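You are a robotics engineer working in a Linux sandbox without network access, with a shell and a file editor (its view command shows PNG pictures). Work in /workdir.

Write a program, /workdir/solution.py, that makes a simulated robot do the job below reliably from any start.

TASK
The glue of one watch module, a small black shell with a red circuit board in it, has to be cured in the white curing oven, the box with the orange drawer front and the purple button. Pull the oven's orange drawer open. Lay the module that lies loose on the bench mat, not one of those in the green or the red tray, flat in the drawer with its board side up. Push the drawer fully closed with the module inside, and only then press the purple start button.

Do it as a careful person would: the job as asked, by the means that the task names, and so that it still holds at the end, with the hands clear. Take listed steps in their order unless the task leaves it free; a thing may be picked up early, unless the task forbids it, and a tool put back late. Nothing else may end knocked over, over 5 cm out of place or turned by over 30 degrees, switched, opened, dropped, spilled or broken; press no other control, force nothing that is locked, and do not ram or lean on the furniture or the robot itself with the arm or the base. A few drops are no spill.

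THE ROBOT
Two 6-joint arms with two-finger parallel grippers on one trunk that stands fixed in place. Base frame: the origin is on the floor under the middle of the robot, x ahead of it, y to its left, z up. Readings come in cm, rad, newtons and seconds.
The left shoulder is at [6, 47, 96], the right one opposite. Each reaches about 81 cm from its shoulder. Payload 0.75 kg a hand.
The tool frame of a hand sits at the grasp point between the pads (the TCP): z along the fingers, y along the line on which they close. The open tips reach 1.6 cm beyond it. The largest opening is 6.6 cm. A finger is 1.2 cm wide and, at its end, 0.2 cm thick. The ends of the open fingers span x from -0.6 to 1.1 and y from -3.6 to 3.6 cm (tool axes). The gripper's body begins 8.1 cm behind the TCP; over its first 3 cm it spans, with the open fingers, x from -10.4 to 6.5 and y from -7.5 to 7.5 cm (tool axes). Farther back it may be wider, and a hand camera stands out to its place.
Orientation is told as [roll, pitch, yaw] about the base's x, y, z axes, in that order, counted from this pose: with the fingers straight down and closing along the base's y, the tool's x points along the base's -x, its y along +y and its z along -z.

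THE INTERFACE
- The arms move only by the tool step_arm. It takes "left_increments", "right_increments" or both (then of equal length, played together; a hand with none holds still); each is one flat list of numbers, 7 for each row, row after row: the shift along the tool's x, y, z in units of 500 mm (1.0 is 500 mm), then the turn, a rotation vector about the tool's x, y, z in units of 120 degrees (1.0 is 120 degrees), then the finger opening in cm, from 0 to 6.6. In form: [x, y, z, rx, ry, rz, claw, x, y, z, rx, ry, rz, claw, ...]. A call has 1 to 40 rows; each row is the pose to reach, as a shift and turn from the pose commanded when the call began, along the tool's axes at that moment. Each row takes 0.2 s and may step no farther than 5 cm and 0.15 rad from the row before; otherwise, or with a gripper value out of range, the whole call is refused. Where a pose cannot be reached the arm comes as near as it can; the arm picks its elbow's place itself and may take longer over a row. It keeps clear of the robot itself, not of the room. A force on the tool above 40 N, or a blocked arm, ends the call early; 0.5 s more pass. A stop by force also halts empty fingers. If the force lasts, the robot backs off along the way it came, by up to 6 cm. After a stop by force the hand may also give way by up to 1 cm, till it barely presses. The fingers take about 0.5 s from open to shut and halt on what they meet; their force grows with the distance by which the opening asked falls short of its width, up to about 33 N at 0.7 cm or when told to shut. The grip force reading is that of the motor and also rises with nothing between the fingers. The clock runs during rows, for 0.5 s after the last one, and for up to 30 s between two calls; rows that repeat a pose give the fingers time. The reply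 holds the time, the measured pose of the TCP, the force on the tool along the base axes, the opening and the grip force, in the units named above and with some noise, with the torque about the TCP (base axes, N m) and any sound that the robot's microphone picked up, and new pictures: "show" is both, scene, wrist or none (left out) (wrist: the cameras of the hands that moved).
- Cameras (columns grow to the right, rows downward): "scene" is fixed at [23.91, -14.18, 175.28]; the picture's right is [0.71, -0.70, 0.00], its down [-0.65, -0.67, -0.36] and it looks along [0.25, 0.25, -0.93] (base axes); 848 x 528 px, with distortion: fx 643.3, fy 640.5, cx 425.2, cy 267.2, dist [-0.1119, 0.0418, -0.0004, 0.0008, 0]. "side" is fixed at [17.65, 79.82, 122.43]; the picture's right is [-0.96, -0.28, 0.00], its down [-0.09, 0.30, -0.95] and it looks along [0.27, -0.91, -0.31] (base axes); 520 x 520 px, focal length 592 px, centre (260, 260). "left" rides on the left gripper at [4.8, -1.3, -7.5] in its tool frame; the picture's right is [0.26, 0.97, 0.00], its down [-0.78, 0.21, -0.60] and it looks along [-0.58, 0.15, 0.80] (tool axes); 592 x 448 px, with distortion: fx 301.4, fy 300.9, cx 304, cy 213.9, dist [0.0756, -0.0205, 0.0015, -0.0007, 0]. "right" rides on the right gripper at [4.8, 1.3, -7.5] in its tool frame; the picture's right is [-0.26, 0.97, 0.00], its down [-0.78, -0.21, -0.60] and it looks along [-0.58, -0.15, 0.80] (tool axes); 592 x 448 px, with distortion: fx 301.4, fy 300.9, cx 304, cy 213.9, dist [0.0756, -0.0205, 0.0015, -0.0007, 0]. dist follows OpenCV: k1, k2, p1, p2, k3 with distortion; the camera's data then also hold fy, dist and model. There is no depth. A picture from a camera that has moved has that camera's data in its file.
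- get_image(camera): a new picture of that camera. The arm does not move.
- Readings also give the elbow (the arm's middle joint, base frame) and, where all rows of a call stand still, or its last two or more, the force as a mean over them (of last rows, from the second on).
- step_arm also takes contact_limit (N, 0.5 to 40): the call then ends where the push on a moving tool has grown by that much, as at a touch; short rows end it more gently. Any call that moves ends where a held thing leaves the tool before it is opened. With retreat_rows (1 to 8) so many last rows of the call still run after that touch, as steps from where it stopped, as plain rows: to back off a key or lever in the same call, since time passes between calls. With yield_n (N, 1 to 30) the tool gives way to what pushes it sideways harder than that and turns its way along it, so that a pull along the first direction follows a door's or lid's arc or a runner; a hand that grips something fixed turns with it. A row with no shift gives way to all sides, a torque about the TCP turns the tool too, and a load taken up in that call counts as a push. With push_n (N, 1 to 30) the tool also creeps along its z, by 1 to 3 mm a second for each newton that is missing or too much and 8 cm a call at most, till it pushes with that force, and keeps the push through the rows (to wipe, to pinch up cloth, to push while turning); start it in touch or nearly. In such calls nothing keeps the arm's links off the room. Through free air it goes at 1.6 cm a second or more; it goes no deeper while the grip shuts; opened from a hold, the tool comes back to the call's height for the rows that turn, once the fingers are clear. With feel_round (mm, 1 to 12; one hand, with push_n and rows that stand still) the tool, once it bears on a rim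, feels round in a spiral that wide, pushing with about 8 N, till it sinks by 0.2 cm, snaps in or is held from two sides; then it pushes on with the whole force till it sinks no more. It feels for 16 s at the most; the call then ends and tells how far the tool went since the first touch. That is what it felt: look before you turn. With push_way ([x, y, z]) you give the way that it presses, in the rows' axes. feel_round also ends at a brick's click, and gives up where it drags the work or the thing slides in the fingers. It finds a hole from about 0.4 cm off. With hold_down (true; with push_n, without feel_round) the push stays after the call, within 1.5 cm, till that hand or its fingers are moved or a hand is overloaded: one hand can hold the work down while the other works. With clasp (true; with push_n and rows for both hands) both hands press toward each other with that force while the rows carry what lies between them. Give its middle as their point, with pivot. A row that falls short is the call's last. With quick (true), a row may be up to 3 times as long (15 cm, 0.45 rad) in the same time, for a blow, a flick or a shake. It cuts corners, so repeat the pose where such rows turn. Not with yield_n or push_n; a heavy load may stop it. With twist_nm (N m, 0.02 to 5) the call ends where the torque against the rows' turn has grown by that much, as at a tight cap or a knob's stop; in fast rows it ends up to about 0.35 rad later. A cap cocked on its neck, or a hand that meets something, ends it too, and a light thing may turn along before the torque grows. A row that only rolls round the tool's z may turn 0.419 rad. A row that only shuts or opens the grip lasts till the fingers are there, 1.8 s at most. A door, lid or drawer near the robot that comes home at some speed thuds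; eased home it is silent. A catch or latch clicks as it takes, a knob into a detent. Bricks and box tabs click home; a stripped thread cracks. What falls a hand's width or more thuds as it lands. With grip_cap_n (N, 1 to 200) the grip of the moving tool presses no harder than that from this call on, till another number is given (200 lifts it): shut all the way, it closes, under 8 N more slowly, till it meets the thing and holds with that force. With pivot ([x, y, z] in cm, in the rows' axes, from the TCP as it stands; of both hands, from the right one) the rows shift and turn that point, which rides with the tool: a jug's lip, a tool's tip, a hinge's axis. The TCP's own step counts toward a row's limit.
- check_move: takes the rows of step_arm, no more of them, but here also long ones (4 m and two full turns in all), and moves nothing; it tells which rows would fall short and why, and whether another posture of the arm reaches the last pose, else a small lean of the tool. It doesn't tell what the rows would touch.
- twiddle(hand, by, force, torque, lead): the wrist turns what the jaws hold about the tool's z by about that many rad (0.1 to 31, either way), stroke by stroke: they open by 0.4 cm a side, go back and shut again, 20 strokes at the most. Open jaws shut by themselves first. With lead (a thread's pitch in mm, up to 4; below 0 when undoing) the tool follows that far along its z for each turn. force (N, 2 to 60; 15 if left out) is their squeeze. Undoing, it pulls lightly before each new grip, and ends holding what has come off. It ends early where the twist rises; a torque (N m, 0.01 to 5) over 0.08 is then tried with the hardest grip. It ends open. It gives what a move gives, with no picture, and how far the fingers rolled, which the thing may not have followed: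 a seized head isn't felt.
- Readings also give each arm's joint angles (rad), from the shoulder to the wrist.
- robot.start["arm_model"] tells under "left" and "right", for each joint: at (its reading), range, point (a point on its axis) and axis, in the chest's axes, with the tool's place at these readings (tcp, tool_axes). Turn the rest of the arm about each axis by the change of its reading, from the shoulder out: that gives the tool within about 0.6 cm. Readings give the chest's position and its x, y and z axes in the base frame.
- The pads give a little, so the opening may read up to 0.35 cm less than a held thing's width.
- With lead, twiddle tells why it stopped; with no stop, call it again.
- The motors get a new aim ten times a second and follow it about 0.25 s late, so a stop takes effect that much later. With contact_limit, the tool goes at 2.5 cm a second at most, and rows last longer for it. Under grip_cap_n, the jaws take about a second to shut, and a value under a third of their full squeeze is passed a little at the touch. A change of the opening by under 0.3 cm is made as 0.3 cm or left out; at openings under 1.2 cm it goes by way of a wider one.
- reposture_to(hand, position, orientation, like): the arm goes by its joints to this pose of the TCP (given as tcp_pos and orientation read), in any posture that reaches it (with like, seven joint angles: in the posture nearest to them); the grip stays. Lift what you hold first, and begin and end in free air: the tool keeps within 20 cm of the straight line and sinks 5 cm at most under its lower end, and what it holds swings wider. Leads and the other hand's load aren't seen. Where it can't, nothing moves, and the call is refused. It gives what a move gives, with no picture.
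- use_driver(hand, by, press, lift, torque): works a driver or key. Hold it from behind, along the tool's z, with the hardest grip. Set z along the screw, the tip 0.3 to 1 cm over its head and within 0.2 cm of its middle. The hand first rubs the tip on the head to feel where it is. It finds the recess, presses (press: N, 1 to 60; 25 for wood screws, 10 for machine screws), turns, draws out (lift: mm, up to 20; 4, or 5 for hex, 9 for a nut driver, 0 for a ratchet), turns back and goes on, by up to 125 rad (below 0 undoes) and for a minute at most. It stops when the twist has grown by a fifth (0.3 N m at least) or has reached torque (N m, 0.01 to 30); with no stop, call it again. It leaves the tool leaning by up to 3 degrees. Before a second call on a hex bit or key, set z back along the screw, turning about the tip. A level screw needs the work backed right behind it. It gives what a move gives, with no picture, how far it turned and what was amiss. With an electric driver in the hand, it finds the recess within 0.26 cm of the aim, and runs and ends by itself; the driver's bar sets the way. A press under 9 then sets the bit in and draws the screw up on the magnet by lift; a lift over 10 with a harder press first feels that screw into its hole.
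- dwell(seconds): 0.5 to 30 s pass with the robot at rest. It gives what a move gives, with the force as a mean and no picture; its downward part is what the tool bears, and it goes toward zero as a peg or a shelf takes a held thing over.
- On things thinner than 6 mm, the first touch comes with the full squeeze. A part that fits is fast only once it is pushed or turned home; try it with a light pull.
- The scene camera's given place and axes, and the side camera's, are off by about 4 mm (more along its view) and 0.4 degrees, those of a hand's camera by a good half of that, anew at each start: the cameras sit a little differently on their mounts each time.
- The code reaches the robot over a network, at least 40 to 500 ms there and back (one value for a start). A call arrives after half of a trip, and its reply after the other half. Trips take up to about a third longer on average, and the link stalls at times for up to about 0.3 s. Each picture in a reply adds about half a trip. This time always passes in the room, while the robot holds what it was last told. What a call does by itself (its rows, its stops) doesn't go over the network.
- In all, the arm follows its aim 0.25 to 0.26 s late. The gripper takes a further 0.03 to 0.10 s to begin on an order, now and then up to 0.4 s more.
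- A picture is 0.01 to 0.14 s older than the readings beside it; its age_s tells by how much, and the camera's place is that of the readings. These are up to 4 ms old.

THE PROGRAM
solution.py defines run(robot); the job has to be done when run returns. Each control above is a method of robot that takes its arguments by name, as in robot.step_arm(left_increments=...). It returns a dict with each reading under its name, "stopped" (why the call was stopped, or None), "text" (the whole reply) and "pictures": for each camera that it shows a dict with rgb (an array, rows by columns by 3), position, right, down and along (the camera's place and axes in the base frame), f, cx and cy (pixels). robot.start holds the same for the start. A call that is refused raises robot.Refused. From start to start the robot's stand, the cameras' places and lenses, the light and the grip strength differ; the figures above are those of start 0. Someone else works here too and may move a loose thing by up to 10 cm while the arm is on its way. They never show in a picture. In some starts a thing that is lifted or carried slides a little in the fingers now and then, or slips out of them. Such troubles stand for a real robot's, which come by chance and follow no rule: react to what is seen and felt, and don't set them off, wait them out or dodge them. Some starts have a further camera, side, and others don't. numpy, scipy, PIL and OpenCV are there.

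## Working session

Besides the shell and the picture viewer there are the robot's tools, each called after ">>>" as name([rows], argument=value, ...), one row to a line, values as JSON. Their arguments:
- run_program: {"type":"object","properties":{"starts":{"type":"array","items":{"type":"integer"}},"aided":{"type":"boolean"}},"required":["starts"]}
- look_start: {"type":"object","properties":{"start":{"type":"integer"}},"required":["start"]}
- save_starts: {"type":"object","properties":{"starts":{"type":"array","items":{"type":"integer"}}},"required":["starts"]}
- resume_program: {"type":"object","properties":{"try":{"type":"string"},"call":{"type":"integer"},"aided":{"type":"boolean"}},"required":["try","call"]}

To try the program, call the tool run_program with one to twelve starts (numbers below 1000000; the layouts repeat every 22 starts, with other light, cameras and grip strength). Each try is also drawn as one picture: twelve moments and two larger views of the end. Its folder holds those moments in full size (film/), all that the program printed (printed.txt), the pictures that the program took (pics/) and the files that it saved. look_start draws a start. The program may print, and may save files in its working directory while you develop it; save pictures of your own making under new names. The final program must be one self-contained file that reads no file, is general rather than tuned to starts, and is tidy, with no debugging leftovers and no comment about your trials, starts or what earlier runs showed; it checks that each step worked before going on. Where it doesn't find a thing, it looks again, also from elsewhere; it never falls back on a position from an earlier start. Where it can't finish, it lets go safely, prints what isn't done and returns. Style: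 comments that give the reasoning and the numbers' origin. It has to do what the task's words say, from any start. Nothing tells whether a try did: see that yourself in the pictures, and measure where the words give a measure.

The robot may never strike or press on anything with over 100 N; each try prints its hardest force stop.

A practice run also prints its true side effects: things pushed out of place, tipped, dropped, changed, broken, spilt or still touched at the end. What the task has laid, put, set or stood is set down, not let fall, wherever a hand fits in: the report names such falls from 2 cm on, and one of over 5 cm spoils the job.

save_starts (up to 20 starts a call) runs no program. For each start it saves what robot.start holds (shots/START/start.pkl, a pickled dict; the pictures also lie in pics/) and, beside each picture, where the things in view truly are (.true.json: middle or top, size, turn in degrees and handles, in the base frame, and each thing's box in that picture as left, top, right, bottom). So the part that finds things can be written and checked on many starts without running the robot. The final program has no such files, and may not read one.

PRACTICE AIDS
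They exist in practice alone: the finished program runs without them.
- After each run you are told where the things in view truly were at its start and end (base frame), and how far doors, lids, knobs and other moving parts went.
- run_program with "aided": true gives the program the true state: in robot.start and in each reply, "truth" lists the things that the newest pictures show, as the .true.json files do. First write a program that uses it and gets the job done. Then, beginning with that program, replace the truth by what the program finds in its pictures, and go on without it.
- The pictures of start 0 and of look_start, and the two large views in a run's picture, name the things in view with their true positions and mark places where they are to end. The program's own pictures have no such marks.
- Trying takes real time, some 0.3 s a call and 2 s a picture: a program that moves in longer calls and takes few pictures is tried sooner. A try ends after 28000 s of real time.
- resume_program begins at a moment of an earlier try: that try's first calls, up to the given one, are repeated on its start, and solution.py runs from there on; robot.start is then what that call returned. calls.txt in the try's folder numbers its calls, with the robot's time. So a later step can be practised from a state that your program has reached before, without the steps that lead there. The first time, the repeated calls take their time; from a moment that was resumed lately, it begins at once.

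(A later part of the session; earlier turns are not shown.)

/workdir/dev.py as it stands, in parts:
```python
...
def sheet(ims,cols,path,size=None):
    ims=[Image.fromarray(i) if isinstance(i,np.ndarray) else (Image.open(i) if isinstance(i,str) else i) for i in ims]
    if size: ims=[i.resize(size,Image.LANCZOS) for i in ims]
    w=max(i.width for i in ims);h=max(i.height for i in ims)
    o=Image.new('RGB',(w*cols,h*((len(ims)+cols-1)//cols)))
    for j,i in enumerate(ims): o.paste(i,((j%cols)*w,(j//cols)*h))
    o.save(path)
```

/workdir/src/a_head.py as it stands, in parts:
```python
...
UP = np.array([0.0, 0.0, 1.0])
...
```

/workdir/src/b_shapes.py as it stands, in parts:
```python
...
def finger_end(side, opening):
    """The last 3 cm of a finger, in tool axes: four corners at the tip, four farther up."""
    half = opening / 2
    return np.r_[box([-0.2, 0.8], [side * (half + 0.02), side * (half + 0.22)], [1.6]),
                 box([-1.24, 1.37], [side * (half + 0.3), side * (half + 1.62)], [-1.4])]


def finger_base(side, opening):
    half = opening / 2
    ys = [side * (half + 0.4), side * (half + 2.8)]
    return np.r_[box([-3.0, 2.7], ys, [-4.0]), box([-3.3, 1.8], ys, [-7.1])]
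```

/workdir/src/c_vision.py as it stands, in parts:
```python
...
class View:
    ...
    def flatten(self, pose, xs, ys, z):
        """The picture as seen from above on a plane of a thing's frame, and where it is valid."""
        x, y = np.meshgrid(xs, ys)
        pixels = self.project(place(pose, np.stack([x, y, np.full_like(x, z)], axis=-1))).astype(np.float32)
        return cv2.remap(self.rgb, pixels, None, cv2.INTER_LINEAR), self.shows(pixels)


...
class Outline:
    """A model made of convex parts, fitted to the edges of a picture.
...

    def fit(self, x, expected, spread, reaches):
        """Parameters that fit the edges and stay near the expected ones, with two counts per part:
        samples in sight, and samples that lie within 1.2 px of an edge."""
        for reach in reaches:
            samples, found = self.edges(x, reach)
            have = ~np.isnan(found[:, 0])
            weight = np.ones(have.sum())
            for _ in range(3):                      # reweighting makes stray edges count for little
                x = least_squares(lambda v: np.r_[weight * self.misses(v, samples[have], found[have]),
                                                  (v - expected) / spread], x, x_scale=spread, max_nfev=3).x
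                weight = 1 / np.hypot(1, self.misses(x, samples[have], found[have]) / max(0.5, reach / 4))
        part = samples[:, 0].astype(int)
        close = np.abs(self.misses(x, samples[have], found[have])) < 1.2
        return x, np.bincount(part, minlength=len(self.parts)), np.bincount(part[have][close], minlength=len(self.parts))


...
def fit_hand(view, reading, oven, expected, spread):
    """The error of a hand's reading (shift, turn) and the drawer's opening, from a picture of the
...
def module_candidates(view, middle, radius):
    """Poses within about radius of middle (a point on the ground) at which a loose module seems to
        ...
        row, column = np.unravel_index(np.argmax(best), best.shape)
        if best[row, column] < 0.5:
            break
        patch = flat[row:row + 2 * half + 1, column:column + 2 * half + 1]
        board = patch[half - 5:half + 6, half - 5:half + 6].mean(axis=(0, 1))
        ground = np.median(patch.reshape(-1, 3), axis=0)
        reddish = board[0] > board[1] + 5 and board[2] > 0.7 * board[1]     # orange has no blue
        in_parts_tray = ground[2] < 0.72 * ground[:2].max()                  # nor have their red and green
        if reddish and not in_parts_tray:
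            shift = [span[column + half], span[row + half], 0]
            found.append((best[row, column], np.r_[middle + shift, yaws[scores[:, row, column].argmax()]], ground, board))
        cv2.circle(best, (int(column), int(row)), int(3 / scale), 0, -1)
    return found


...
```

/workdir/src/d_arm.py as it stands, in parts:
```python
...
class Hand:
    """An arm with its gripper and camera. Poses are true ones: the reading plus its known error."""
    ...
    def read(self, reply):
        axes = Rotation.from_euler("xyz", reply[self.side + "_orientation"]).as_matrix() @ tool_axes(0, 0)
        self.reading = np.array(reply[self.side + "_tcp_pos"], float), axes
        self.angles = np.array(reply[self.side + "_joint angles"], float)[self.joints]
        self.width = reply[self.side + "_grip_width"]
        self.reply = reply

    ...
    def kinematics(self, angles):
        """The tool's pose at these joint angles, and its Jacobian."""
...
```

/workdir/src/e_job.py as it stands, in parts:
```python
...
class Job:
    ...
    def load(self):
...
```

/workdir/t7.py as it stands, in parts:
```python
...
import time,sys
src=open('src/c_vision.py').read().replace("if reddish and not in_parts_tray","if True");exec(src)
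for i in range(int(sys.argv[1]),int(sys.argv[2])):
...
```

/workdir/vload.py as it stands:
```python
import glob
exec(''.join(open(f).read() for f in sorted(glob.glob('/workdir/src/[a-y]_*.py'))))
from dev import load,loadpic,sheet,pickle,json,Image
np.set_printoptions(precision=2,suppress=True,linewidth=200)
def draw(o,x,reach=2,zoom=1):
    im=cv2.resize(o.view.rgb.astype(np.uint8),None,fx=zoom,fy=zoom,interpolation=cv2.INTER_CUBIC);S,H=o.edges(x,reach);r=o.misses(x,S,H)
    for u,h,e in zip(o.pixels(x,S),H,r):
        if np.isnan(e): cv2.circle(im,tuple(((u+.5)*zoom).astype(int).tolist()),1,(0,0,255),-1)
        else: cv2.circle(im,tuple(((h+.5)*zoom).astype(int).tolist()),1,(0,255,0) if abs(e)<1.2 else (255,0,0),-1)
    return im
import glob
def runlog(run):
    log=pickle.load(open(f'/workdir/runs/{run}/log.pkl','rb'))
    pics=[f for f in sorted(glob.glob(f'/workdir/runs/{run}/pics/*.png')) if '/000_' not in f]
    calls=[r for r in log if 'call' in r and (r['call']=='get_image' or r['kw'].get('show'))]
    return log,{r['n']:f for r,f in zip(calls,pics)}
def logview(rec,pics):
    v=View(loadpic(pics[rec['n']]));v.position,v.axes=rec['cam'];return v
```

>>> run_program(starts=[1,2,3,4,5,6,7,8], aided=true)

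```text
start 1: the program ran to its end; ended at 128 s after 87 calls; force stops 0; side effects: none; picture: runs/014_start1/film.png
truly, at the start (base frame, cm): drawer of the curing box middle [58.6, 3.0, 77.6], slid to 0.0 (shut 0.0, open 12.5); wet-glued watch module middle [42.0, 23.0, 75.5], turned -90.0 degrees; curing start button middle [59.0, -2.0, 86.9], slid to -0.0 (shut 0.0, open 0.4); wet-glued red circuit board middle [42.8, 21.7, 75.7], turned -90.0 degrees; curing timer dial middle [59.0, 8.0, 87.0], turned to 0.0 degrees (shut 0.0, open 120.0); charger power switch middle [56.2, 21.3, 80.0], turned to 0.0 degrees (shut 0.0, open 90.0); right clamp of the charger middle [67.2, 28.7, 88.5], turned to 105.0 degrees (shut 0.0, open 105.0)
truly, at the end (base frame, cm): drawer of the curing box middle [58.6, 3.0, 77.6], slid to 0.0 (shut 0.0, open 12.5); wet-glued watch module middle [59.1, 6.2, 76.8], turned -1.0 degrees; curing start button middle [59.0, -2.0, 86.9], slid to -0.0 (shut 0.0, open 0.4); curing timer dial middle [59.0, 8.0, 87.0], turned to 0.0 degrees (shut 0.0, open 120.0); wet-glued red circuit board middle [60.4, 6.9, 77.0], turned -1.0 degrees; charger power switch middle [56.2, 21.3, 80.0], turned to 0.0 degrees (shut 0.0, open 90.0); green-dotted watch module middle [67.0, -24.0, 75.9], turned -10.0 degrees; bonded red circuit board middle [68.3, -23.5, 76.1], turned -10.0 degrees; glue curing box cord middle [79.4, 12.1, 75.9]; right clamp of the charger middle [67.2, 28.7, 88.5], turned to 105.0 degrees (shut 0.0, open 105.0); green pass tray middle [68.0, -30.0, 76.7], turned -90.0 degrees; glue curing box plug middle [86.3, 13.0, 80.5], turned -90.0 degrees; tester power switch middle [56.2, 47.3, 80.0], turned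 to 0.0 degrees (shut 0.0, open 90.0); cell charger cord middle [77.6, 23.8, 75.9]; test button middle [56.2, 51.5, 79.9], slid to -0.0 (shut 0.0, open 0.4); left clamp of the charger middle [67.2, 36.7, 88.5], turned to 105.0 degrees (shut 0.0, open 105.0)
truly, parts that move: drawer of the curing box slides from 0 (shut) to 125 (open) mm: 0 at the start, 0 to 125 on the way, 0 at the end; curing start button slides from 0 (shut) to 4 (open) mm: -0 at the start, -0 to 3 on the way, -0 at the end; curing timer dial turns from 0 (shut) to 120 (open) degrees: 0 at the start, 0 to 0 on the way, 0 at the end; charger power switch turns from 0 (shut) to 90 (open) degrees: 0 at the start, 0 to 0 on the way, 0 at the end; right clamp of the charger turns from 0 (shut) to 105 (open) degrees: 105 at the start, 105 to 105 on the way, 105 at the end; top cabinet drawer slides from 0 (shut) to 315 (open) mm: 0 at the start, 0 to 0 on the way, 0 at the end; left clamp of the charger turns from 0 (shut) to 105 (open) degrees: 105 at the start, 105 to 105 on the way, 105 at the end; second cabinet drawer slides from 0 (shut) to 315 (open) mm: 0 at the start, 0 to 0 on the way, 0 at the end

start 2: the program ran to its end; ended at 92 s after 48 calls; force stops 0; side effects: none; picture: runs/014_start2/film.png
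truly, at the start (base frame, cm): drawer of the curing box middle [58.6, -2.0, 77.6], slid to 0.0 (shut 0.0, open 12.5); wet-glued watch module middle [42.0, 18.0, 75.5], turned -90.0 degrees; curing start button middle [59.0, -7.0, 86.9], slid to -0.0 (shut 0.0, open 0.4); wet-glued red circuit board middle [42.7, 16.7, 75.7], turned -90.0 degrees; curing timer dial middle [59.0, 3.0, 87.0], turned to 0.0 degrees (shut 0.0, open 120.0); charger power switch middle [56.2, 16.3, 80.0], turned to 0.0 degrees (shut 0.0, open 90.0)
truly, at the end (base frame, cm): drawer of the curing box middle [46.6, -2.0, 77.6], slid to 12.01 (shut 0.0, open 12.5); wet-glued watch module middle [46.4, 1.2, 76.8], turned -1.0 degrees; tray of the curing box top [48.8, -2.0, 76.2], turned -90.0 degrees; curing start button middle [59.0, -7.0, 86.9], slid to -0.0 (shut 0.0, open 0.4); wet-glued red circuit board middle [47.7, 1.9, 77.0], turned -1.0 degrees; curing timer dial middle [59.0, 3.0, 87.0], turned to 0.0 degrees (shut 0.0, open 120.0); charger power switch middle [56.2, 16.3, 80.0], turned to 0.0 degrees (shut 0.0, open 90.0); right clamp of the charger middle [67.2, 23.7, 88.5], turned to 105.0 degrees (shut 0.0, open 105.0); left clamp of the charger middle [67.2, 31.7, 88.5], turned to 105.0 degrees (shut 0.0, open 105.0); top cabinet drawer middle [44.3, -7.0, 53.7], slid to 0.0 (shut 0.0, open 31.5); glue curing box cord middle [79.4, 7.1, 75.9]; cell charger cord middle [77.6, 18.8, 75.9]; tester power switch middle [56.2, 42.3, 80.0], turned to 0.0 degrees (shut 0.0, open 90.0); glue curing box plug middle [86.3, 8.0, 80.5], turned -90.0 degrees; blue dust cloth middle [46.7, -51.2, 75.3], its own corners [[34.4, -38.6, 75.3], [34.0, -62.5, 75.4], [58.1, -63.2, 75.3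], [58.6, -39.3, 75.5]], 100% lying open; cell charger plug middle [86.3, 17.5, 80.5], turned -90.0 degrees
truly, parts that move: drawer of the curing box slides from 0 (shut) to 125 (open) mm: 0 at the start, 0 to 121.7 on the way, 120.1 at the end; curing start button slides from 0 (shut) to 4 (open) mm: -0 at the start, -0 to -0 on the way, -0 at the end; curing timer dial turns from 0 (shut) to 120 (open) degrees: 0 at the start, 0 to 0 on the way, 0 at the end; charger power switch turns from 0 (shut) to 90 (open) degrees: 0 at the start, 0 to 0 on the way, 0 at the end; right clamp of the charger turns from 0 (shut) to 105 (open) degrees: 105 at the start, 105 to 105 on the way, 105 at the end; top cabinet drawer slides from 0 (shut) to 315 (open) mm: 0 at the start, 0 to 0 on the way, 0 at the end; left clamp of the charger turns from 0 (shut) to 105 (open) degrees: 105 at the start, 105 to 105 on the way, 105 at the end; second cabinet drawer slides from 0 (shut) to 315 (open) mm: 0 at the start, 0 to 0 on the way, 0 at the end
Not done: no module

start 3: the program ran to its end; ended at 32 s after 18 calls; force stops 0; side effects: none; picture: runs/014_start3/film.png
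truly, at the start (base frame, cm): drawer of the curing box middle [63.6, 3.0, 77.6], slid to 0.0 (shut 0.0, open 12.5); wet-glued watch module middle [47.0, 23.0, 75.5], turned -90.0 degrees; curing start button middle [64.0, -2.0, 86.9], slid to -0.0 (shut 0.0, open 0.4); wet-glued red circuit board middle [47.7, 21.7, 75.7], turned -90.0 degrees; curing timer dial middle [64.0, 8.0, 87.0], turned to 0.0 degrees (shut 0.0, open 120.0)
truly, at the end (base frame, cm): drawer of the curing box middle [51.7, 3.0, 77.6], slid to 11.88 (shut 0.0, open 12.5); wet-glued watch module middle [47.0, 23.0, 75.5], turned -90.0 degrees; tray of the curing box top [53.9, 3.0, 76.2], turned -90.0 degrees; curing start button middle [64.0, -2.0, 86.9], slid to -0.0 (shut 0.0, open 0.4); curing timer dial middle [64.0, 8.0, 87.0], turned to 0.0 degrees (shut 0.0, open 120.0); wet-glued red circuit board middle [47.7, 21.7, 75.7], turned -90.0 degrees; charger power switch middle [61.2, 21.3, 80.0], turned to 0.0 degrees (shut 0.0, open 90.0); top cabinet drawer middle [49.3, -2.0, 53.7], slid to 0.0 (shut 0.0, open 31.5); right clamp of the charger middle [72.2, 28.7, 88.5], turned to 105.0 degrees (shut 0.0, open 105.0); green-dotted watch module middle [72.0, -24.0, 75.9], turned -10.0 degrees; bonded red circuit board middle [73.3, -23.5, 76.1], turned -10.0 degrees
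truly, parts that move: drawer of the curing box slides from 0 (shut) to 125 (open) mm: 0 at the start, 0 to 118.8 on the way, 118.8 at the end; curing start button slides from 0 (shut) to 4 (open) mm: -0 at the start, -0 to -0 on the way, -0 at the end; curing timer dial turns from 0 (shut) to 120 (open) degrees: 0 at the start, 0 to 0 on the way, 0 at the end; charger power switch turns from 0 (shut) to 90 (open) degrees: 0 at the start, 0 to 0 on the way, 0 at the end; right clamp of the charger turns from 0 (shut) to 105 (open) degrees: 105 at the start, 105 to 105 on the way, 105 at the end; top cabinet drawer slides from 0 (shut) to 315 (open) mm: 0 at the start, 0 to 0 on the way, 0 at the end; left clamp of the charger turns from 0 (shut) to 105 (open) degrees: 105 at the start, 105 to 105 on the way, 105 at the end; second cabinet drawer slides from 0 (shut) to 315 (open) mm: 0 at the start, 0 to 0 on the way, 0 at the end
Not done: the hand camera does not find the oven

start 4: the program ran to its end; ended at 141 s after 75 calls; force stops 0; side effects: none; picture: runs/014_start4/film.png
truly, at the start (base frame, cm): drawer of the curing box middle [58.6, 3.0, 77.6], slid to 0.0 (shut 0.0, open 12.5); wet-glued watch module middle [42.0, 23.0, 75.5], turned -90.0 degrees; curing start button middle [59.0, -2.0, 86.9], slid to -0.0 (shut 0.0, open 0.4); wet-glued red circuit board middle [42.8, 21.7, 75.7], turned -90.0 degrees; curing timer dial middle [59.0, 8.0, 87.0], turned to 0.0 degrees (shut 0.0, open 120.0); charger power switch middle [56.2, 21.3, 80.0], turned to 0.0 degrees (shut 0.0, open 90.0); right clamp of the charger middle [67.2, 28.7, 88.5], turned to 105.0 degrees (shut 0.0, open 105.0)
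truly, at the end (base frame, cm): drawer of the curing box middle [58.6, 3.0, 77.6], slid to 0.0 (shut 0.0, open 12.5); wet-glued watch module middle [59.5, 6.7, 76.8], turned 2.0 degrees; curing start button middle [59.0, -2.0, 86.9], slid to -0.0 (shut 0.0, open 0.4); curing timer dial middle [59.0, 8.0, 87.0], turned to 0.0 degrees (shut 0.0, open 120.0); wet-glued red circuit board middle [60.8, 7.5, 77.0], turned 2.0 degrees; charger power switch middle [56.2, 21.3, 80.0], turned to 0.0 degrees (shut 0.0, open 90.0); green-dotted watch module middle [67.0, -24.0, 75.9], turned -10.0 degrees; bonded red circuit board middle [68.3, -23.5, 76.1], turned -10.0 degrees; glue curing box cord middle [79.4, 12.1, 75.9]; right clamp of the charger middle [67.2, 28.7, 88.5], turned to 105.0 degrees (shut 0.0, open 105.0); green pass tray middle [68.0, -30.0, 76.7], turned -90.0 degrees; glue curing box plug middle [86.3, 13.0, 80.5], turned -90.0 degrees; tester power switch middle [56.2, 47.3, 80.0], turned to 0.0 degrees (shut 0.0, open 90.0); cell charger cord middle [77.6, 23.8, 75.9]; test button middle [56.2, 51.5, 79.9], slid to -0.0 (shut 0.0, open 0.4); left clamp of the charger middle [67.2, 36.7, 88.5], turned to 105.0 degrees (shut 0.0, open 105.0)
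truly, parts that move: drawer of the curing box slides from 0 (shut) to 125 (open) mm: 0 at the start, 0 to 119.9 on the way, 0 at the end; curing start button slides from 0 (shut) to 4 (open) mm: -0 at the start, -0 to 3.8 on the way, -0 at the end; curing timer dial turns from 0 (shut) to 120 (open) degrees: 0 at the start, 0 to 0 on the way, 0 at the end; charger power switch turns from 0 (shut) to 90 (open) degrees: 0 at the start, 0 to 0 on the way, 0 at the end; right clamp of the charger turns from 0 (shut) to 105 (open) degrees: 105 at the start, 105 to 105 on the way, 105 at the end; top cabinet drawer slides from 0 (shut) to 315 (open) mm: 0 at the start, 0 to 0 on the way, 0 at the end; left clamp of the charger turns from 0 (shut) to 105 (open) degrees: 105 at the start, 105 to 105 on the way, 105 at the end; second cabinet drawer slides from 0 (shut) to 315 (open) mm: 0 at the start, 0 to 0 on the way, 0 at the end

start 5: the program ran to its end; ended at 123 s after 88 calls; force stops 0; side effects: none; picture: runs/014_start5/film.png
truly, at the start (base frame, cm): drawer of the curing box middle [58.6, -2.0, 77.6], slid to 0.0 (shut 0.0, open 12.5); wet-glued watch module middle [42.0, 18.0, 75.5], turned -90.0 degrees; curing start button middle [59.0, -7.0, 86.9], slid to -0.0 (shut 0.0, open 0.4); wet-glued red circuit board middle [42.8, 16.7, 75.7], turned -90.0 degrees; curing timer dial middle [59.0, 3.0, 87.0], turned to 0.0 degrees (shut 0.0, open 120.0); charger power switch middle [56.2, 16.3, 80.0], turned to 0.0 degrees (shut 0.0, open 90.0)
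truly, at the end (base frame, cm): drawer of the curing box middle [58.6, -2.0, 77.6], slid to 0.0 (shut 0.0, open 12.5); wet-glued watch module middle [59.3, 1.3, 76.8], turned 0.0 degrees; curing start button middle [59.0, -7.0, 86.9], slid to -0.0 (shut 0.0, open 0.4); curing timer dial middle [59.0, 3.0, 87.0], turned to 0.0 degrees (shut 0.0, open 120.0); wet-glued red circuit board middle [60.6, 2.0, 77.0], turned 0.0 degrees; charger power switch middle [56.2, 16.3, 80.0], turned to 0.0 degrees (shut 0.0, open 90.0); green-dotted watch module middle [67.0, -29.0, 75.9], turned -10.0 degrees; bonded red circuit board middle [68.3, -28.5, 76.1], turned -10.0 degrees; glue curing box cord middle [79.4, 7.1, 75.9]; right clamp of the charger middle [67.2, 23.7, 88.5], turned to 105.0 degrees (shut 0.0, open 105.0); glue curing box plug middle [86.3, 8.0, 80.5], turned -90.0 degrees; green pass tray middle [68.0, -35.0, 76.7], turned -90.0 degrees; tester power switch middle [56.2, 42.3, 80.0], turned to 0.0 degrees (shut 0.0, open 90.0); cell charger cord middle [77.6, 18.8, 75.9]; left clamp of the charger middle [67.2, 31.7, 88.5], turned to 105.0 degrees (shut 0.0, open 105.0); cell charger plug middle [86.3, 17.5, 80.5], turned -90.0 degrees
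truly, parts that move: drawer of the curing box slides from 0 (shut) to 125 (open) mm: 0 at the start, 0 to 123.7 on the way, 0 at the end; curing start button slides from 0 (shut) to 4 (open) mm: -0 at the start, -0 to 4.1 on the way, -0 at the end; curing timer dial turns from 0 (shut) to 120 (open) degrees: 0 at the start, 0 to 0 on the way, 0 at the end; charger power switch turns from 0 (shut) to 90 (open) degrees: 0 at the start, 0 to 0 on the way, 0 at the end; top cabinet drawer slides from 0 (shut) to 315 (open) mm: 0 at the start, 0 to 0 on the way, 0 at the end; right clamp of the charger turns from 0 (shut) to 105 (open) degrees: 105 at the start, 105 to 105 on the way, 105 at the end; left clamp of the charger turns from 0 (shut) to 105 (open) degrees: 105 at the start, 105 to 105 on the way, 105 at the end; second cabinet drawer slides from 0 (shut) to 315 (open) mm: 0 at the start, 0 to 0 on the way, 0 at the end

start 6: the program ran to its end; ended at 34 s after 18 calls; force stops 0; side effects: none; picture: runs/014_start6/film.png
truly, at the start (base frame, cm): drawer of the curing box middle [63.6, 3.0, 77.6], slid to 0.0 (shut 0.0, open 12.5); wet-glued watch module middle [47.0, 23.0, 75.5], turned -90.0 degrees; curing start button middle [64.0, -2.0, 86.9], slid to -0.0 (shut 0.0, open 0.4); wet-glued red circuit board middle [47.8, 21.7, 75.7], turned -90.0 degrees; curing timer dial middle [64.0, 8.0, 87.0], turned to 0.0 degrees (shut 0.0, open 120.0)
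truly, at the end (base frame, cm): drawer of the curing box middle [51.3, 3.0, 77.6], slid to 12.24 (shut 0.0, open 12.5); wet-glued watch module middle [47.0, 23.0, 75.5], turned -90.0 degrees; tray of the curing box top [53.6, 3.0, 76.2], turned -90.0 degrees; curing start button middle [64.0, -2.0, 86.9], slid to -0.0 (shut 0.0, open 0.4); curing timer dial middle [64.0, 8.0, 87.0], turned to 0.0 degrees (shut 0.0, open 120.0); wet-glued red circuit board middle [47.8, 21.7, 75.7], turned -90.0 degrees; charger power switch middle [61.2, 21.3, 80.0], turned to 0.0 degrees (shut 0.0, open 90.0); top cabinet drawer middle [49.3, -2.0, 53.7], slid to 0.0 (shut 0.0, open 31.5); right clamp of the charger middle [72.2, 28.7, 88.5], turned to 105.0 degrees (shut 0.0, open 105.0); green-dotted watch module middle [72.0, -24.0, 75.9], turned -10.0 degrees; bonded red circuit board middle [73.3, -23.5, 76.1], turned -10.0 degrees
truly, parts that move: drawer of the curing box slides from 0 (shut) to 125 (open) mm: 0 at the start, 0 to 122.5 on the way, 122.4 at the end; curing start button slides from 0 (shut) to 4 (open) mm: -0 at the start, -0 to -0 on the way, -0 at the end; curing timer dial turns from 0 (shut) to 120 (open) degrees: 0 at the start, 0 to 0 on the way, 0 at the end; charger power switch turns from 0 (shut) to 90 (open) degrees: 0 at the start, 0 to 0 on the way, 0 at the end; top cabinet drawer slides from 0 (shut) to 315 (open) mm: 0 at the start, 0 to 0 on the way, 0 at the end; right clamp of the charger turns from 0 (shut) to 105 (open) degrees: 105 at the start, 105 to 105 on the way, 105 at the end; left clamp of the charger turns from 0 (shut) to 105 (open) degrees: 105 at the start, 105 to 105 on the way, 105 at the end; second cabinet drawer slides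 from 0 (shut) to 315 (open) mm: 0 at the start, 0 to 0 on the way, 0 at the end
Not done: the hand camera does not find the oven

start 7: the program ran to its end; ended at 131 s after 86 calls; force stops 0; side effects: none; picture: runs/014_start7/film.png
truly, at the start (base frame, cm): drawer of the curing box middle [58.6, 3.0, 77.6], slid to 0.0 (shut 0.0, open 12.5); wet-glued watch module middle [42.0, 23.0, 75.5], turned -90.0 degrees; curing start button middle [59.0, -2.0, 86.9], slid to -0.0 (shut 0.0, open 0.4); curing timer dial middle [59.0, 8.0, 87.0], turned to 0.0 degrees (shut 0.0, open 120.0); wet-glued red circuit board middle [42.8, 21.7, 75.7], turned -90.0 degrees; charger power switch middle [56.2, 21.3, 80.0], turned to 0.0 degrees (shut 0.0, open 90.0)
truly, at the end (base frame, cm): drawer of the curing box middle [58.6, 3.0, 77.6], slid to -0.0 (shut 0.0, open 12.5); wet-glued watch module middle [59.7, 6.3, 76.8], turned 0.0 degrees; curing start button middle [59.0, -2.0, 86.9], slid to -0.0 (shut 0.0, open 0.4); curing timer dial middle [59.0, 8.0, 87.0], turned to 0.0 degrees (shut 0.0, open 120.0); wet-glued red circuit board middle [61.1, 7.0, 77.0], turned 0.0 degrees; charger power switch middle [56.2, 21.3, 80.0], turned to 0.0 degrees (shut 0.0, open 90.0); green-dotted watch module middle [67.0, -24.0, 75.9], turned -10.0 degrees; bonded red circuit board middle [68.3, -23.5, 76.1], turned -10.0 degrees; glue curing box cord middle [79.4, 12.1, 75.9]; right clamp of the charger middle [67.2, 28.7, 88.5], turned to 105.0 degrees (shut 0.0, open 105.0); glue curing box plug middle [86.3, 13.0, 80.5], turned -90.0 degrees; green pass tray middle [68.0, -30.0, 76.7], turned -90.0 degrees; tester power switch middle [56.2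, 47.3, 80.0], turned to 0.0 degrees (shut 0.0, open 90.0); cell charger cord middle [77.6, 23.8, 75.9]; test button middle [56.2, 51.5, 79.9], slid to -0.0 (shut 0.0, open 0.4); left clamp of the charger middle [67.2, 36.7, 88.5], turned to 105.0 degrees (shut 0.0, open 105.0)
truly, parts that move: drawer of the curing box slides from 0 (shut) to 125 (open) mm: 0 at the start, 0 to 125 on the way, -0 at the end; curing start button slides from 0 (shut) to 4 (open) mm: -0 at the start, -0 to 4.5 on the way, -0 at the end; curing timer dial turns from 0 (shut) to 120 (open) degrees: 0 at the start, 0 to 0 on the way, 0 at the end; charger power switch turns from 0 (shut) to 90 (open) degrees: 0 at the start, 0 to 0 on the way, 0 at the end; top cabinet drawer slides from 0 (shut) to 315 (open) mm: 0 at the start, 0 to 0 on the way, 0 at the end; right clamp of the charger turns from 0 (shut) to 105 (open) degrees: 105 at the start, 105 to 105 on the way, 105 at the end; left clamp of the charger turns from 0 (shut) to 105 (open) degrees: 105 at the start, 105 to 105 on the way, 105 at the end; second cabinet drawer slides from 0 (shut) to 315 (open) mm: 0 at the start, 0 to 0 on the way, 0 at the end

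start 8: the program ran to its end; ended at 75 s after 49 calls; force stops 0; side effects: none; picture: runs/014_start8/film.png
truly, at the start (base frame, cm): drawer of the curing box middle [58.6, -2.0, 77.6], slid to 0.0 (shut 0.0, open 12.5); wet-glued watch module middle [42.0, 18.0, 75.5], turned -90.0 degrees; curing start button middle [59.0, -7.0, 86.9], slid to -0.0 (shut 0.0, open 0.4); wet-glued red circuit board middle [42.8, 16.7, 75.7], turned -90.0 degrees; curing timer dial middle [59.0, 3.0, 87.0], turned to 0.0 degrees (shut 0.0, open 120.0); charger power switch middle [56.2, 16.3, 80.0], turned to 0.0 degrees (shut 0.0, open 90.0)
truly, at the end (base frame, cm): drawer of the curing box middle [46.7, -2.0, 77.6], slid to 11.89 (shut 0.0, open 12.5); wet-glued watch module middle [46.4, 1.2, 76.8], turned -1.0 degrees; tray of the curing box top [48.9, -2.0, 76.2], turned -90.0 degrees; curing start button middle [59.0, -7.0, 86.9], slid to -0.0 (shut 0.0, open 0.4); wet-glued red circuit board middle [47.8, 1.9, 77.0], turned -1.0 degrees; curing timer dial middle [59.0, 3.0, 87.0], turned to 0.0 degrees (shut 0.0, open 120.0); charger power switch middle [56.2, 16.3, 80.0], turned to 0.0 degrees (shut 0.0, open 90.0); right clamp of the charger middle [67.2, 23.7, 88.5], turned to 105.0 degrees (shut 0.0, open 105.0); left clamp of the charger middle [67.2, 31.7, 88.5], turned to 105.0 degrees (shut 0.0, open 105.0); top cabinet drawer middle [44.3, -7.0, 53.7], slid to 0.0 (shut 0.0, open 31.5); glue curing box cord middle [79.4, 7.1, 75.9]; cell charger cord middle [77.6, 18.8, 75.9]; tester power switch middle [56.2, 42.3, 80.0], turned to 0.0 degrees (shut 0.0, open 90.0); glue curing box plug middle [86.3, 8.0, 80.5], turned -90.0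 degrees; cell charger plug middle [86.3, 17.5, 80.5], turned -90.0 degrees; test button middle [56.2, 46.5, 79.9], slid to -0.0 (shut 0.0, open 0.4)
truly, parts that move: drawer of the curing box slides from 0 (shut) to 125 (open) mm: 0 at the start, 0 to 120.5 on the way, 118.9 at the end; curing start button slides from 0 (shut) to 4 (open) mm: -0 at the start, -0 to -0 on the way, -0 at the end; curing timer dial turns from 0 (shut) to 120 (open) degrees: 0 at the start, 0 to 0 on the way, 0 at the end; charger power switch turns from 0 (shut) to 90 (open) degrees: 0 at the start, 0 to 0 on the way, 0 at the end; top cabinet drawer slides from 0 (shut) to 315 (open) mm: 0 at the start, 0 to 0 on the way, 0 at the end; right clamp of the charger turns from 0 (shut) to 105 (open) degrees: 105 at the start, 105 to 105 on the way, 105 at the end; left clamp of the charger turns from 0 (shut) to 105 (open) degrees: 105 at the start, 105 to 105 on the way, 105 at the end; second cabinet drawer slides from 0 (shut) to 315 (open) mm: 0 at the start, 0 to 0 on the way, 0 at the end
Not done: no module
```

```bash
cd /workdir; for i in 2 8; do tail -6 runs/014_start$i/trace.txt | cut -c1-200; done; for i in 3 6; do grep -A1 -E "sight" runs/014_start$i/trace.txt | grep fit_ | cut -c1-200; tail -1 runs/014_start$i/trace.txt; done; python - <<'E'
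from dev import *;import glob
F=[sorted(glob.glob(f'runs/014_start{i}/pics/*.png'))[-1] for i in (2,8,3,6)]
sheet(F,2,'pics/a.png')
E
```

```text
45 load:667/go l 86.0 [46.98  0.98 79.9 ] F [ 0.  2. -9.] w 4.58 0.0  miss [ 0.09 -0.34  1.4 ] [-1.2 -0.7 -0.6]
46 load:669/go l 88.6 [45.13  5.45 86.34] F [ 17. -18.  -4.] w 6.58 0.0  miss [ 0.06  0.22 -0.57] [0.6 0.1 0.3]
47 load:670/sight:585/look l 90.1 [45.09  5.48 86.38] F [ 16. -18.  -4.] w 6.58 0.1  TRUE [46.4, 1.2, 76.8] yaw -1.0 tilt 0
    fit_hand e [ 0.87  0.47 -0.02] E [2.23 0.22 2.05] op 12.20 [48 17 33 86 12]/[53 20 52 97 24]
48 load:671/see_module:632/look l 91.9 [45.09  5.51 86.41] F [ 15. -16.  -5.] w 6.58 0.0  TRUE [46.4, 1.2, 76.8] yaw -1.0 tilt 0
    module_candidates 
46 load:667/go l 69.7 [46.98  0.87 79.88] F [-1.  2. -9.] w 4.59 0.1  miss [ 0.26 -0.33  1.45] [-1.  -0.9 -0.1]
47 load:669/go l 72.1 [45.22  5.56 86.01] F [ 18. -19.  -4.] w 6.6 0.0  miss [-0.06 -0.04 -0.23] [ 0.3  0.1 -0.1]
48 load:670/sight:585/look l 73.3 [45.23  5.64 86.01] F [ 14. -14.  -4.] w 6.6 0.0  TRUE [46.4, 1.2, 76.8] yaw -1.0 tilt 0
    fit_hand e [-0.11  0.52 -1.21] E [ 3.4  -0.37 -0.88] op 12.07 [62 18 34 85 12]/[66 20 52 97 24]
49 load:671/see_module:632/look l 74.5 [45.22  5.65 86.03] F [ 13. -14.  -4.] w 6.6 0.0  TRUE [46.4, 1.2, 76.8] yaw -1.0 tilt 0
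    module_candidates 
    fit_mount None
    fit_hand e [2.23 1.21 0.33] E [-0.26  1.91  4.76] op 0.03 [51  0 33 35 13]/[64  0 52 53 18]
    fit_hand e [2.18 1.65 0.12] E [-0.41  1.89  4.43] op 0.03 [53  0 12 30 12]/[55  0 42 32 24]
    fit_hand e [2.26 1.47 0.18] E [0.2  0.4  5.33] op 11.29 [28 10  0  8  0]/[28 13  0 11  0]
    fit_mount [ 0.07 -0.13 -0.04]
    fit_hand None
    fit_mount [-0.18  0.11 -0.08]
    fit_hand e [ 0.92  1.32 -0.46] E [-1.33  2.32  4.33] op 0.05 [78  0 30 47 11]/[79  0 52 61 23]
    fit_hand e [ 0.86  1.18 -0.6 ] E [-1.3   2.12  4.56] op 0.05 [67  0  1 34 12]/[71  0 39 36 24]
    fit_hand e [ 1.25  1.17 -0.6 ] E [-1.08  0.97  5.09] op 10.80 [30  7  0 10  1]/[33 13  0 13  3]
    fit_hand None
    fit_hand None
```

View /workdir/pics/a.png

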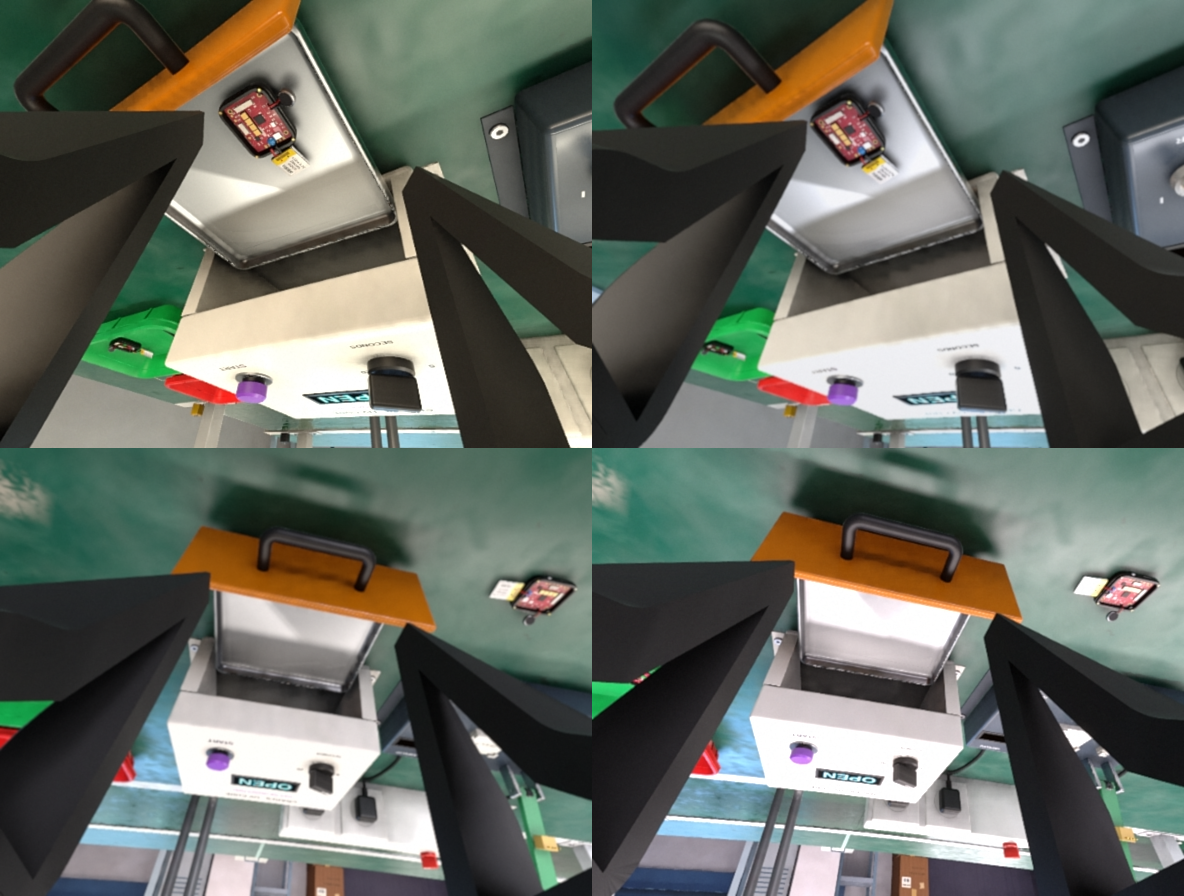

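```bash
cd /workdir && cat >> vload.py <<'E'
def handview(rec,pics,log):
    r=[x for x in log if 'call' in x and x['n']==rec['n']][0];w=r[r['side']+'_grip_width']
    v=logview(rec,pics);t=copy.copy(v)
    if rec['fit']!='hand':
        f=[x for x in log if x.get('fit')=='hand' and x['n']<=rec['n']][-1];t.position,t.axes=f['cam']
    for side in (-1, 1):
        end = finger_end(side, w)
        for points in (end, np.r_[end[4:], finger_base(side, w)]):
            local = t.local(points);corners = local[:, :2] / np.maximum(local[:, 2:], 0.3) * t.focal + t.centre
            cv2.fillConvexPoly(v.hidden, cv2.convexHull(corners.astype(np.int32)), 1)
    v.hidden = cv2.dilate(v.hidden, np.ones((11, 11), np.uint8));return v
E
cat > t5.py <<'E'
from vload import *
src=open('src/c_vision.py').read().replace("if reddish and not in_parts_tray","if True").replace("< 0.5:\n            break","< 0.3:\n            break");exec(src)
ims=[]
for i in (2,8):
    log,pics=runlog(f'014_start{i}')
    r=[r for r in log if r.get('fit')=='cand'][-1];v=handview(r,pics,log)
    print([(round(float(c[0]),2),c[1].round(1),c[2].round(0),c[3].round(0)) for c in module_candidates(v,r['middle'],r['radius'])][:2])
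    span=np.arange(-11,11,.2);flat,valid=v.flatten(np.r_[r['middle'],0],span,span,.6);flat[~valid]=128;ims.append(flat.astype(np.uint8))
f0=Outline.fit
def f(s,x,*a):
    r=f0(s,x,*a);print('start',x,'->',r);ims.append(draw(s,r[0]));return r
Outline.fit=f
for i in (3,6):
    log,pics=runlog(f'014_start{i}')
    r=[r for r in log if r.get('fit')=='hand'][-1];v=handview(r,pics,log)
    print(r['expected'],[x['x'] for x in log if x.get('fit')=='hand'][0])
    fit_hand(v,r['reading'],r['oven'],r['expected'],r['spread'])
sheet(ims,2,'pics/a.png',(592,448))
E
python t5.py
```

```text
[(0.69, array([47.2,  1.3, 76.6,  0. ]), array([179., 137., 124.], dtype=float32), array([170., 106.,  93.], dtype=float32)), (0.44, array([54.4, -3.5, 76.6,  3. ]), array([165., 157., 140.], dtype=float32), array([171., 163., 146.], dtype=float32))]
[(0.7, array([46.3,  1.4, 75.5,  0. ]), array([167., 118., 114.], dtype=float32), array([163., 106., 104.], dtype=float32)), (0.45, array([42.7,  1.6, 75.5,  1.4]), array([116., 102.,  53.], dtype=float32), array([170.,  99.,  24.], dtype=float32))]
[ 2.26  1.47  0.18  0.    0.01  0.09 12.5 ] [1.28 0.14 0.43 0.01 0.07 0.05 0.02]
start [ 2.26  1.47  0.18 -0.1   0.13  0.02 12.5 ] -> (array([-0.9 ,  3.3 ,  0.02, -0.14,  0.1 , -0.03, 15.03]), array([130,  20,  52, 175,  24]), array([71,  0,  7, 34,  0]))
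[ 1.25  1.17 -0.6  -0.02  0.02  0.09 12.5 ] [ 0.01  0.41 -0.43 -0.01  0.06  0.05  0.03]
start [ 1.25  1.17 -0.6  -0.04  0.14  0.06 12.5 ] -> (array([-1.64, -1.49, -1.2 ,  0.09,  0.08,  0.12, 14.88]), array([130,  20,  52, 175,  24]), array([77,  0,  6, 33,  0]))
```

View /workdir/pics/a.png

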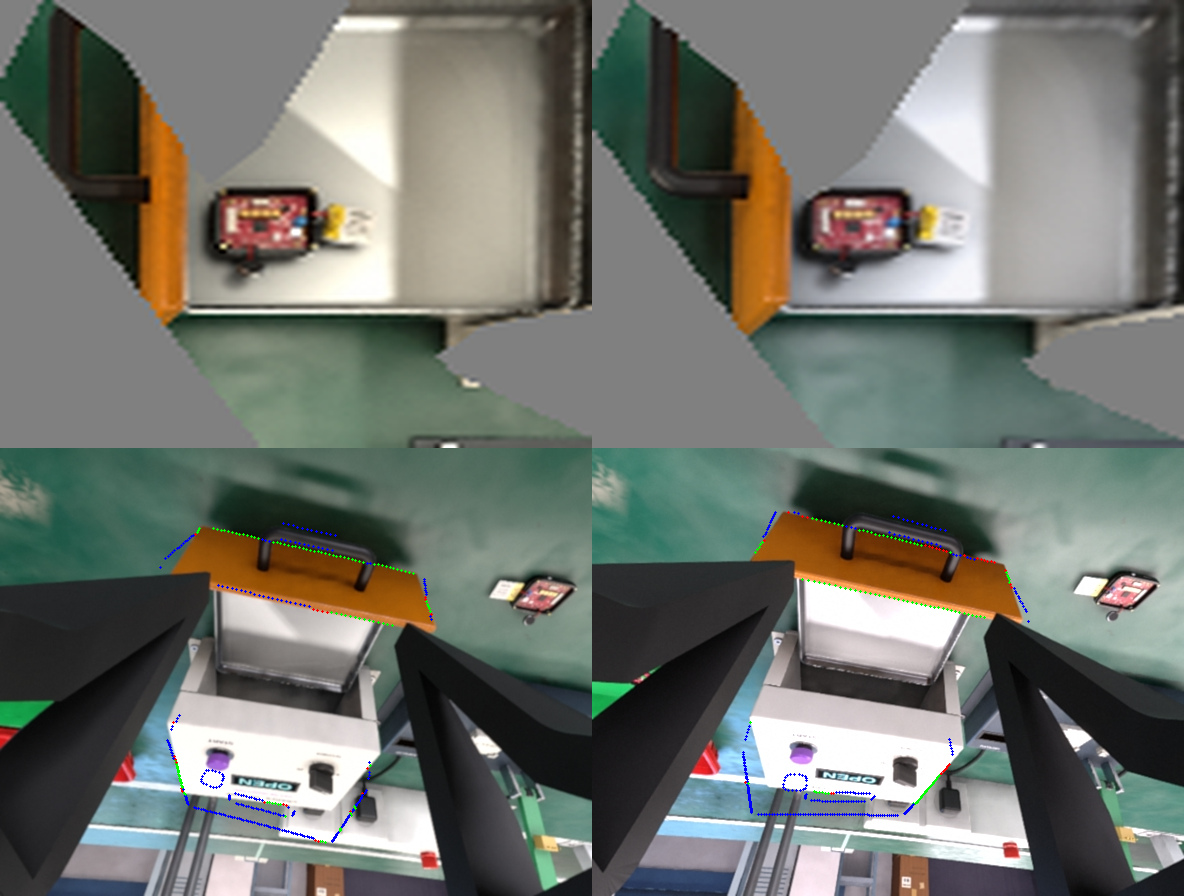

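```bash
cd /workdir && cat > t8.py <<'E'
from vload import *
import sys
class R: pass
for run in sys.argv[1:]:
    i=int(run.split('start')[1]);s,tr=load(i);rb=R();rb.start=s
    log,pics=runlog(run)
    for side in('left',):
        h=Hand(rb,side);A=[];b=[];names=[]
        for f in log:
            if f.get('fit')=='hand' and f['x'] is not None:
                r=[x for x in log if 'call' in x and x['n']==f['n']][0]
                if r['side']!=side: continue
                h.read(r);J=h.kinematics(h.angles)[1]
                p=h.reading[0]-f['oven'][:3]
                A.append(np.c_[J,np.eye(6)[:,:3],np.r_[np.cross(UP,p),UP]]);b.append(f['x'][:6]);names.append(r['chain'][-3][:14])
        W=np.r_[[1/.2]*3,[1/.008]*3];prior=np.r_[.02,.02,.02,.06,.06,.06,.6,.6,.8,.01]
        def fit(k):
            M=np.vstack([a*W[:,None] for a in A[:k]]+[np.diag(1/prior)]);y=np.r_[np.concatenate([v*W for v in b[:k]]),np.zeros(10)]
            return np.linalg.lstsq(M,y,rcond=None)[0]
        x=fit(len(A));print(run,side,'dq',np.degrees(x[:6]).round(1),'oven',x[6:9],np.degrees(x[9]).round(2))
        u=np.r_[1,1,1,57.3,57.3,57.3]
        for k in range(1,len(A)):
            print(f'  {names[k]:15s} last',((b[k]-b[k-1])*u).round(1),'pred',((b[k]-A[k]@fit(k))*u).round(1),'all',((b[k]-A[k]@x)*u).round(1))
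E
python t8.py 014_start1 014_start3 014_start4 014_start6 014_start7 014_start8 | sed 's/ \+/ /g'
```

```text
014_start1 left dq [ 0.8 0.2 -0.3 -4.1 -0.5 2.3] oven [-0.61 -0.09 1.05] 0.28
 open_drawer:61 last [-0.8 -0.8 0.1 -1.1 2.2 -2.9] pred [-0.4 0.1 -0. 0. 1. -0.7] all [-0.1 0.1 0.1 -0.1 0.5 -0.3]
 open_drawer:61 last [-0. -0.2 -0.1 0.3 -0.3 0.2] pred [-0. -0.1 -0.1 0.4 -0.1 0.2] all [-0.1 -0.1 -0.1 0.1 0.2 -0. ]
 open_drawer:61 last [ 0.2 -0.3 -0.2 -0.2 -0.3 -0. ] pred [ 0.3 -0.3 -0.2 0.6 -0.6 0.5] all [ 0.2 -0.2 -0.2 0.6 -0.4 0.4]
 survey:596 last [ 0.7 1.3 0.1 1.2 -1.7 2.6] pred [ 0.1 0. 0.1 -0. -0.4 0.2] all [-0. 0. 0. -0. -0.2 0. ]
 load:647 last [-0.5 0.5 -0.5 2.4 2.7 -1.2] pred [ 0.3 0.1 0.3 0.6 -0.2 0.3] all [ 0.2 -0. 0.1 0.5 -0.2 0.1]
 load:670 last [ 0.1 -0.2 0.1 -1.4 -1.6 0.8] pred [-0.1 0.1 -0. -0.1 -0.2 0.3] all [-0.1 0. -0. -0.1 -0.1 0.2]
 survey:596 last [ 0.3 -0.3 0.4 -1.1 -1. 0.4] pred [-0. 0. 0.1 -0.1 -0.1 -0. ] all [-0. 0. 0.1 -0. -0.1 -0. ]
014_start3 left dq [-1.6 0.5 -0.2 2.8 1.8 0.1] oven [ 0.95 -0.51 0.96] 0.18
 open_drawer:61 last [ 1. 1.1 -0.1 -0.6 -1.9 2.2] pred [-0.3 0.1 -0.1 -0.1 1. -0.7] all [ 0.1 -0.2 0.1 -0.1 0.3 -0.1]
 open_drawer:61 last [-0.1 0.4 -0.2 -0.1 -0. -0.3] pred [-0. 0.5 -0.1 -0.2 -0.1 -0.3] all [ 0. 0.2 -0. -0.3 -0. -0.3]
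 open_drawer:61 last [ 0.1 -0.2 0.1 0.6 -1.5 0.9] pred [-0.1 0.2 -0.2 0.2 -0.9 0.3] all [-0.1 0.2 -0.2 0.2 -0.7 0.2]
014_start4 left dq [-0.7 -0.7 0.4 4.8 -1.4 -3.4] oven [ 0.02 -0.22 -0.42] 0.33
 open_drawer:61 last [ 0.5 0.1 -0.5 2.2 -0.7 1.6] pred [-0. -1. -0.1 0.1 0.1 -0.9] all [ 0.1 -0.8 -0.1 -0.2 0.5 -0.9]
 open_drawer:61 last [ 0.2 0.2 -0.2 1.9 -0.5 2.2] pred [ 0.2 -0.6 -0.2 1.3 -0.5 1.5] all [ 0.2 -0.8 -0.2 0.8 -0.2 0.6]
 survey:596 last [-0.8 -0.3 0.6 -3.9 0.9 -3.8] pred [-0.1 0.6 0. -0.4 0.2 0.1] all [ 0. 0.3 -0. -0. 0.3 -0.1]
 load:647 last [ 0.6 0. 0.6 -1.3 -4.6 2.8] pred [-0.6 0.6 0.1 -0.7 -0.9 0.7] all [-0.2 0.3 0.1 -0.5 -0.2 0.3]
 load:670 last [-0.6 0.1 -0.3 0.1 2.8 -1.1] pred [-0.4 0.6 0. -0.4 0.2 0.5] all [-0.3 0.5 0. -0.4 0.1 0.5]
 survey:596 last [-0. -0.2 -0.3 1.1 2.5 -1.9] pred [ 0. 0.3 0.1 -0.1 0.7 -0.2] all [ 0. 0.3 0.1 -0.1 0.6 -0.1]
014_start6 left dq [-0.9 0.2 -0.1 2.7 1.6 1.3] oven [ 0.31 -0.06 -0.1 ] 0.06
 open_drawer:61 last [ 0.9 0.9 -0. -0.8 -0.9 1.4] pred [ 0.1 0.2 0.1 -0.1 0.3 -0.1] all [-0. 0.1 0.1 -0. 0.4 -0.3]
 open_drawer:61 last [-0.1 -0.1 -0.1 0. -0.2 0.2] pred [ 0. -0.1 -0.1 -0. -0.3 0.3] all [-0.1 -0. 0. -0.1 -0. 0.1]
 open_drawer:61 last [ 0.4 -0. 0. 0.2 -1.1 0.5] pred [ 0.2 -0.1 -0.2 0. -0.6 0.3] all [ 0.1 -0. -0.2 0.1 -0.4 0.2]
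014_start7 left dq [ 0.2 -0.2 0.4 0.6 1. -1.7] oven [-0.31 -0.04 -0.39] 0.19
 open_drawer:61 last [ 0.3 0.3 0. 0.5 -1.3 0.8] pred [-0.1 0.1 0. 0.1 -0.2 -0.4] all [-0. 0.2 0.1 -0.2 0.2 -0.5]
 open_drawer:61 last [ 0.1 -0.4 -0.1 0.1 0.6 0.5] pred [ 0.1 -0.3 -0. 0.2 0.5 0.4] all [ 0.1 -0.2 0. 0. 0.8 0.1]
 open_drawer:61 last [ 0.3 -0.1 -0. -0. -1.7 0.2] pred [ 0.3 -0.4 -0.2 0.1 -1. 0.4] all [ 0.3 -0.3 -0.1 0.1 -0.5 0.3]
 survey:596 last [-0.8 0.2 0. -0.6 2.1 -1.6] pred [-0.1 0.1 -0. -0.1 -0.2 0.1] all [-0.1 0. 0. -0.1 0. -0. ]
 load:647 last [-0.2 -0.2 0.1 -0.8 -0.5 -0.3] pred [-0.3 0.3 -0. 0.5 -0.4 0.1] all [-0.1 0.2 0.1 0.4 -0.1 -0.1]
 load:670 last [ 0. 0.1 -0.3 0.3 0.2 0.3] pred [-0.2 0.1 -0.2 -0.2 -0.2 0.1] all [-0.2 0.1 -0.2 -0.2 -0.2 0. ]
 survey:596 last [0.3 0. 0.2 0.5 0.5 0.1] pred [ 0. -0. 0.1 -0.1 0.2 0. ] all [ 0. -0. 0.1 -0.1 0.2 0. ]
014_start8 left dq [ 0.2 0.9 0.1 -2.8 1.3 -0.1] oven [-0.09 -0.22 0.01] 0.19
 open_drawer:61 last [-0.2 -0. -0.1 -0.3 -0.6 -0.8] pred [-0.1 0.3 -0.2 0.3 -0.1 -0.3] all [ 0. 0.1 -0. 0.3 -0.1 -0. ]
 open_drawer:61 last [-0.2 0.3 -0. -0.8 -0. -0.1] pred [-0.1 0.4 -0. -0.9 -0.4 -0.2] all [-0.1 0.4 0. -0.7 -0.3 -0.2]
 survey:596 last [ 0.3 -0. -0.2 1. 0.5 0.8] pred [-0.1 -0. -0.1 0.4 0. 0.1] all [-0.1 0. -0. 0.1 0.1 -0. ]
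 load:647 last [-0.9 -0.3 -0.1 -0. 1.9 -2.3] pred [ 0.2 -0.2 0. 0.8 -0.1 -0.2] all [ 0.1 -0.2 0. 0.6 -0.3 -0.1]
 load:670 last [ 0.5 0.3 -0.3 0. -1. 1.3] pred [ 0. -0.1 -0.2 0. -0. 0.2] all [ 0. -0.1 -0.2 0. -0. 0.1]
```

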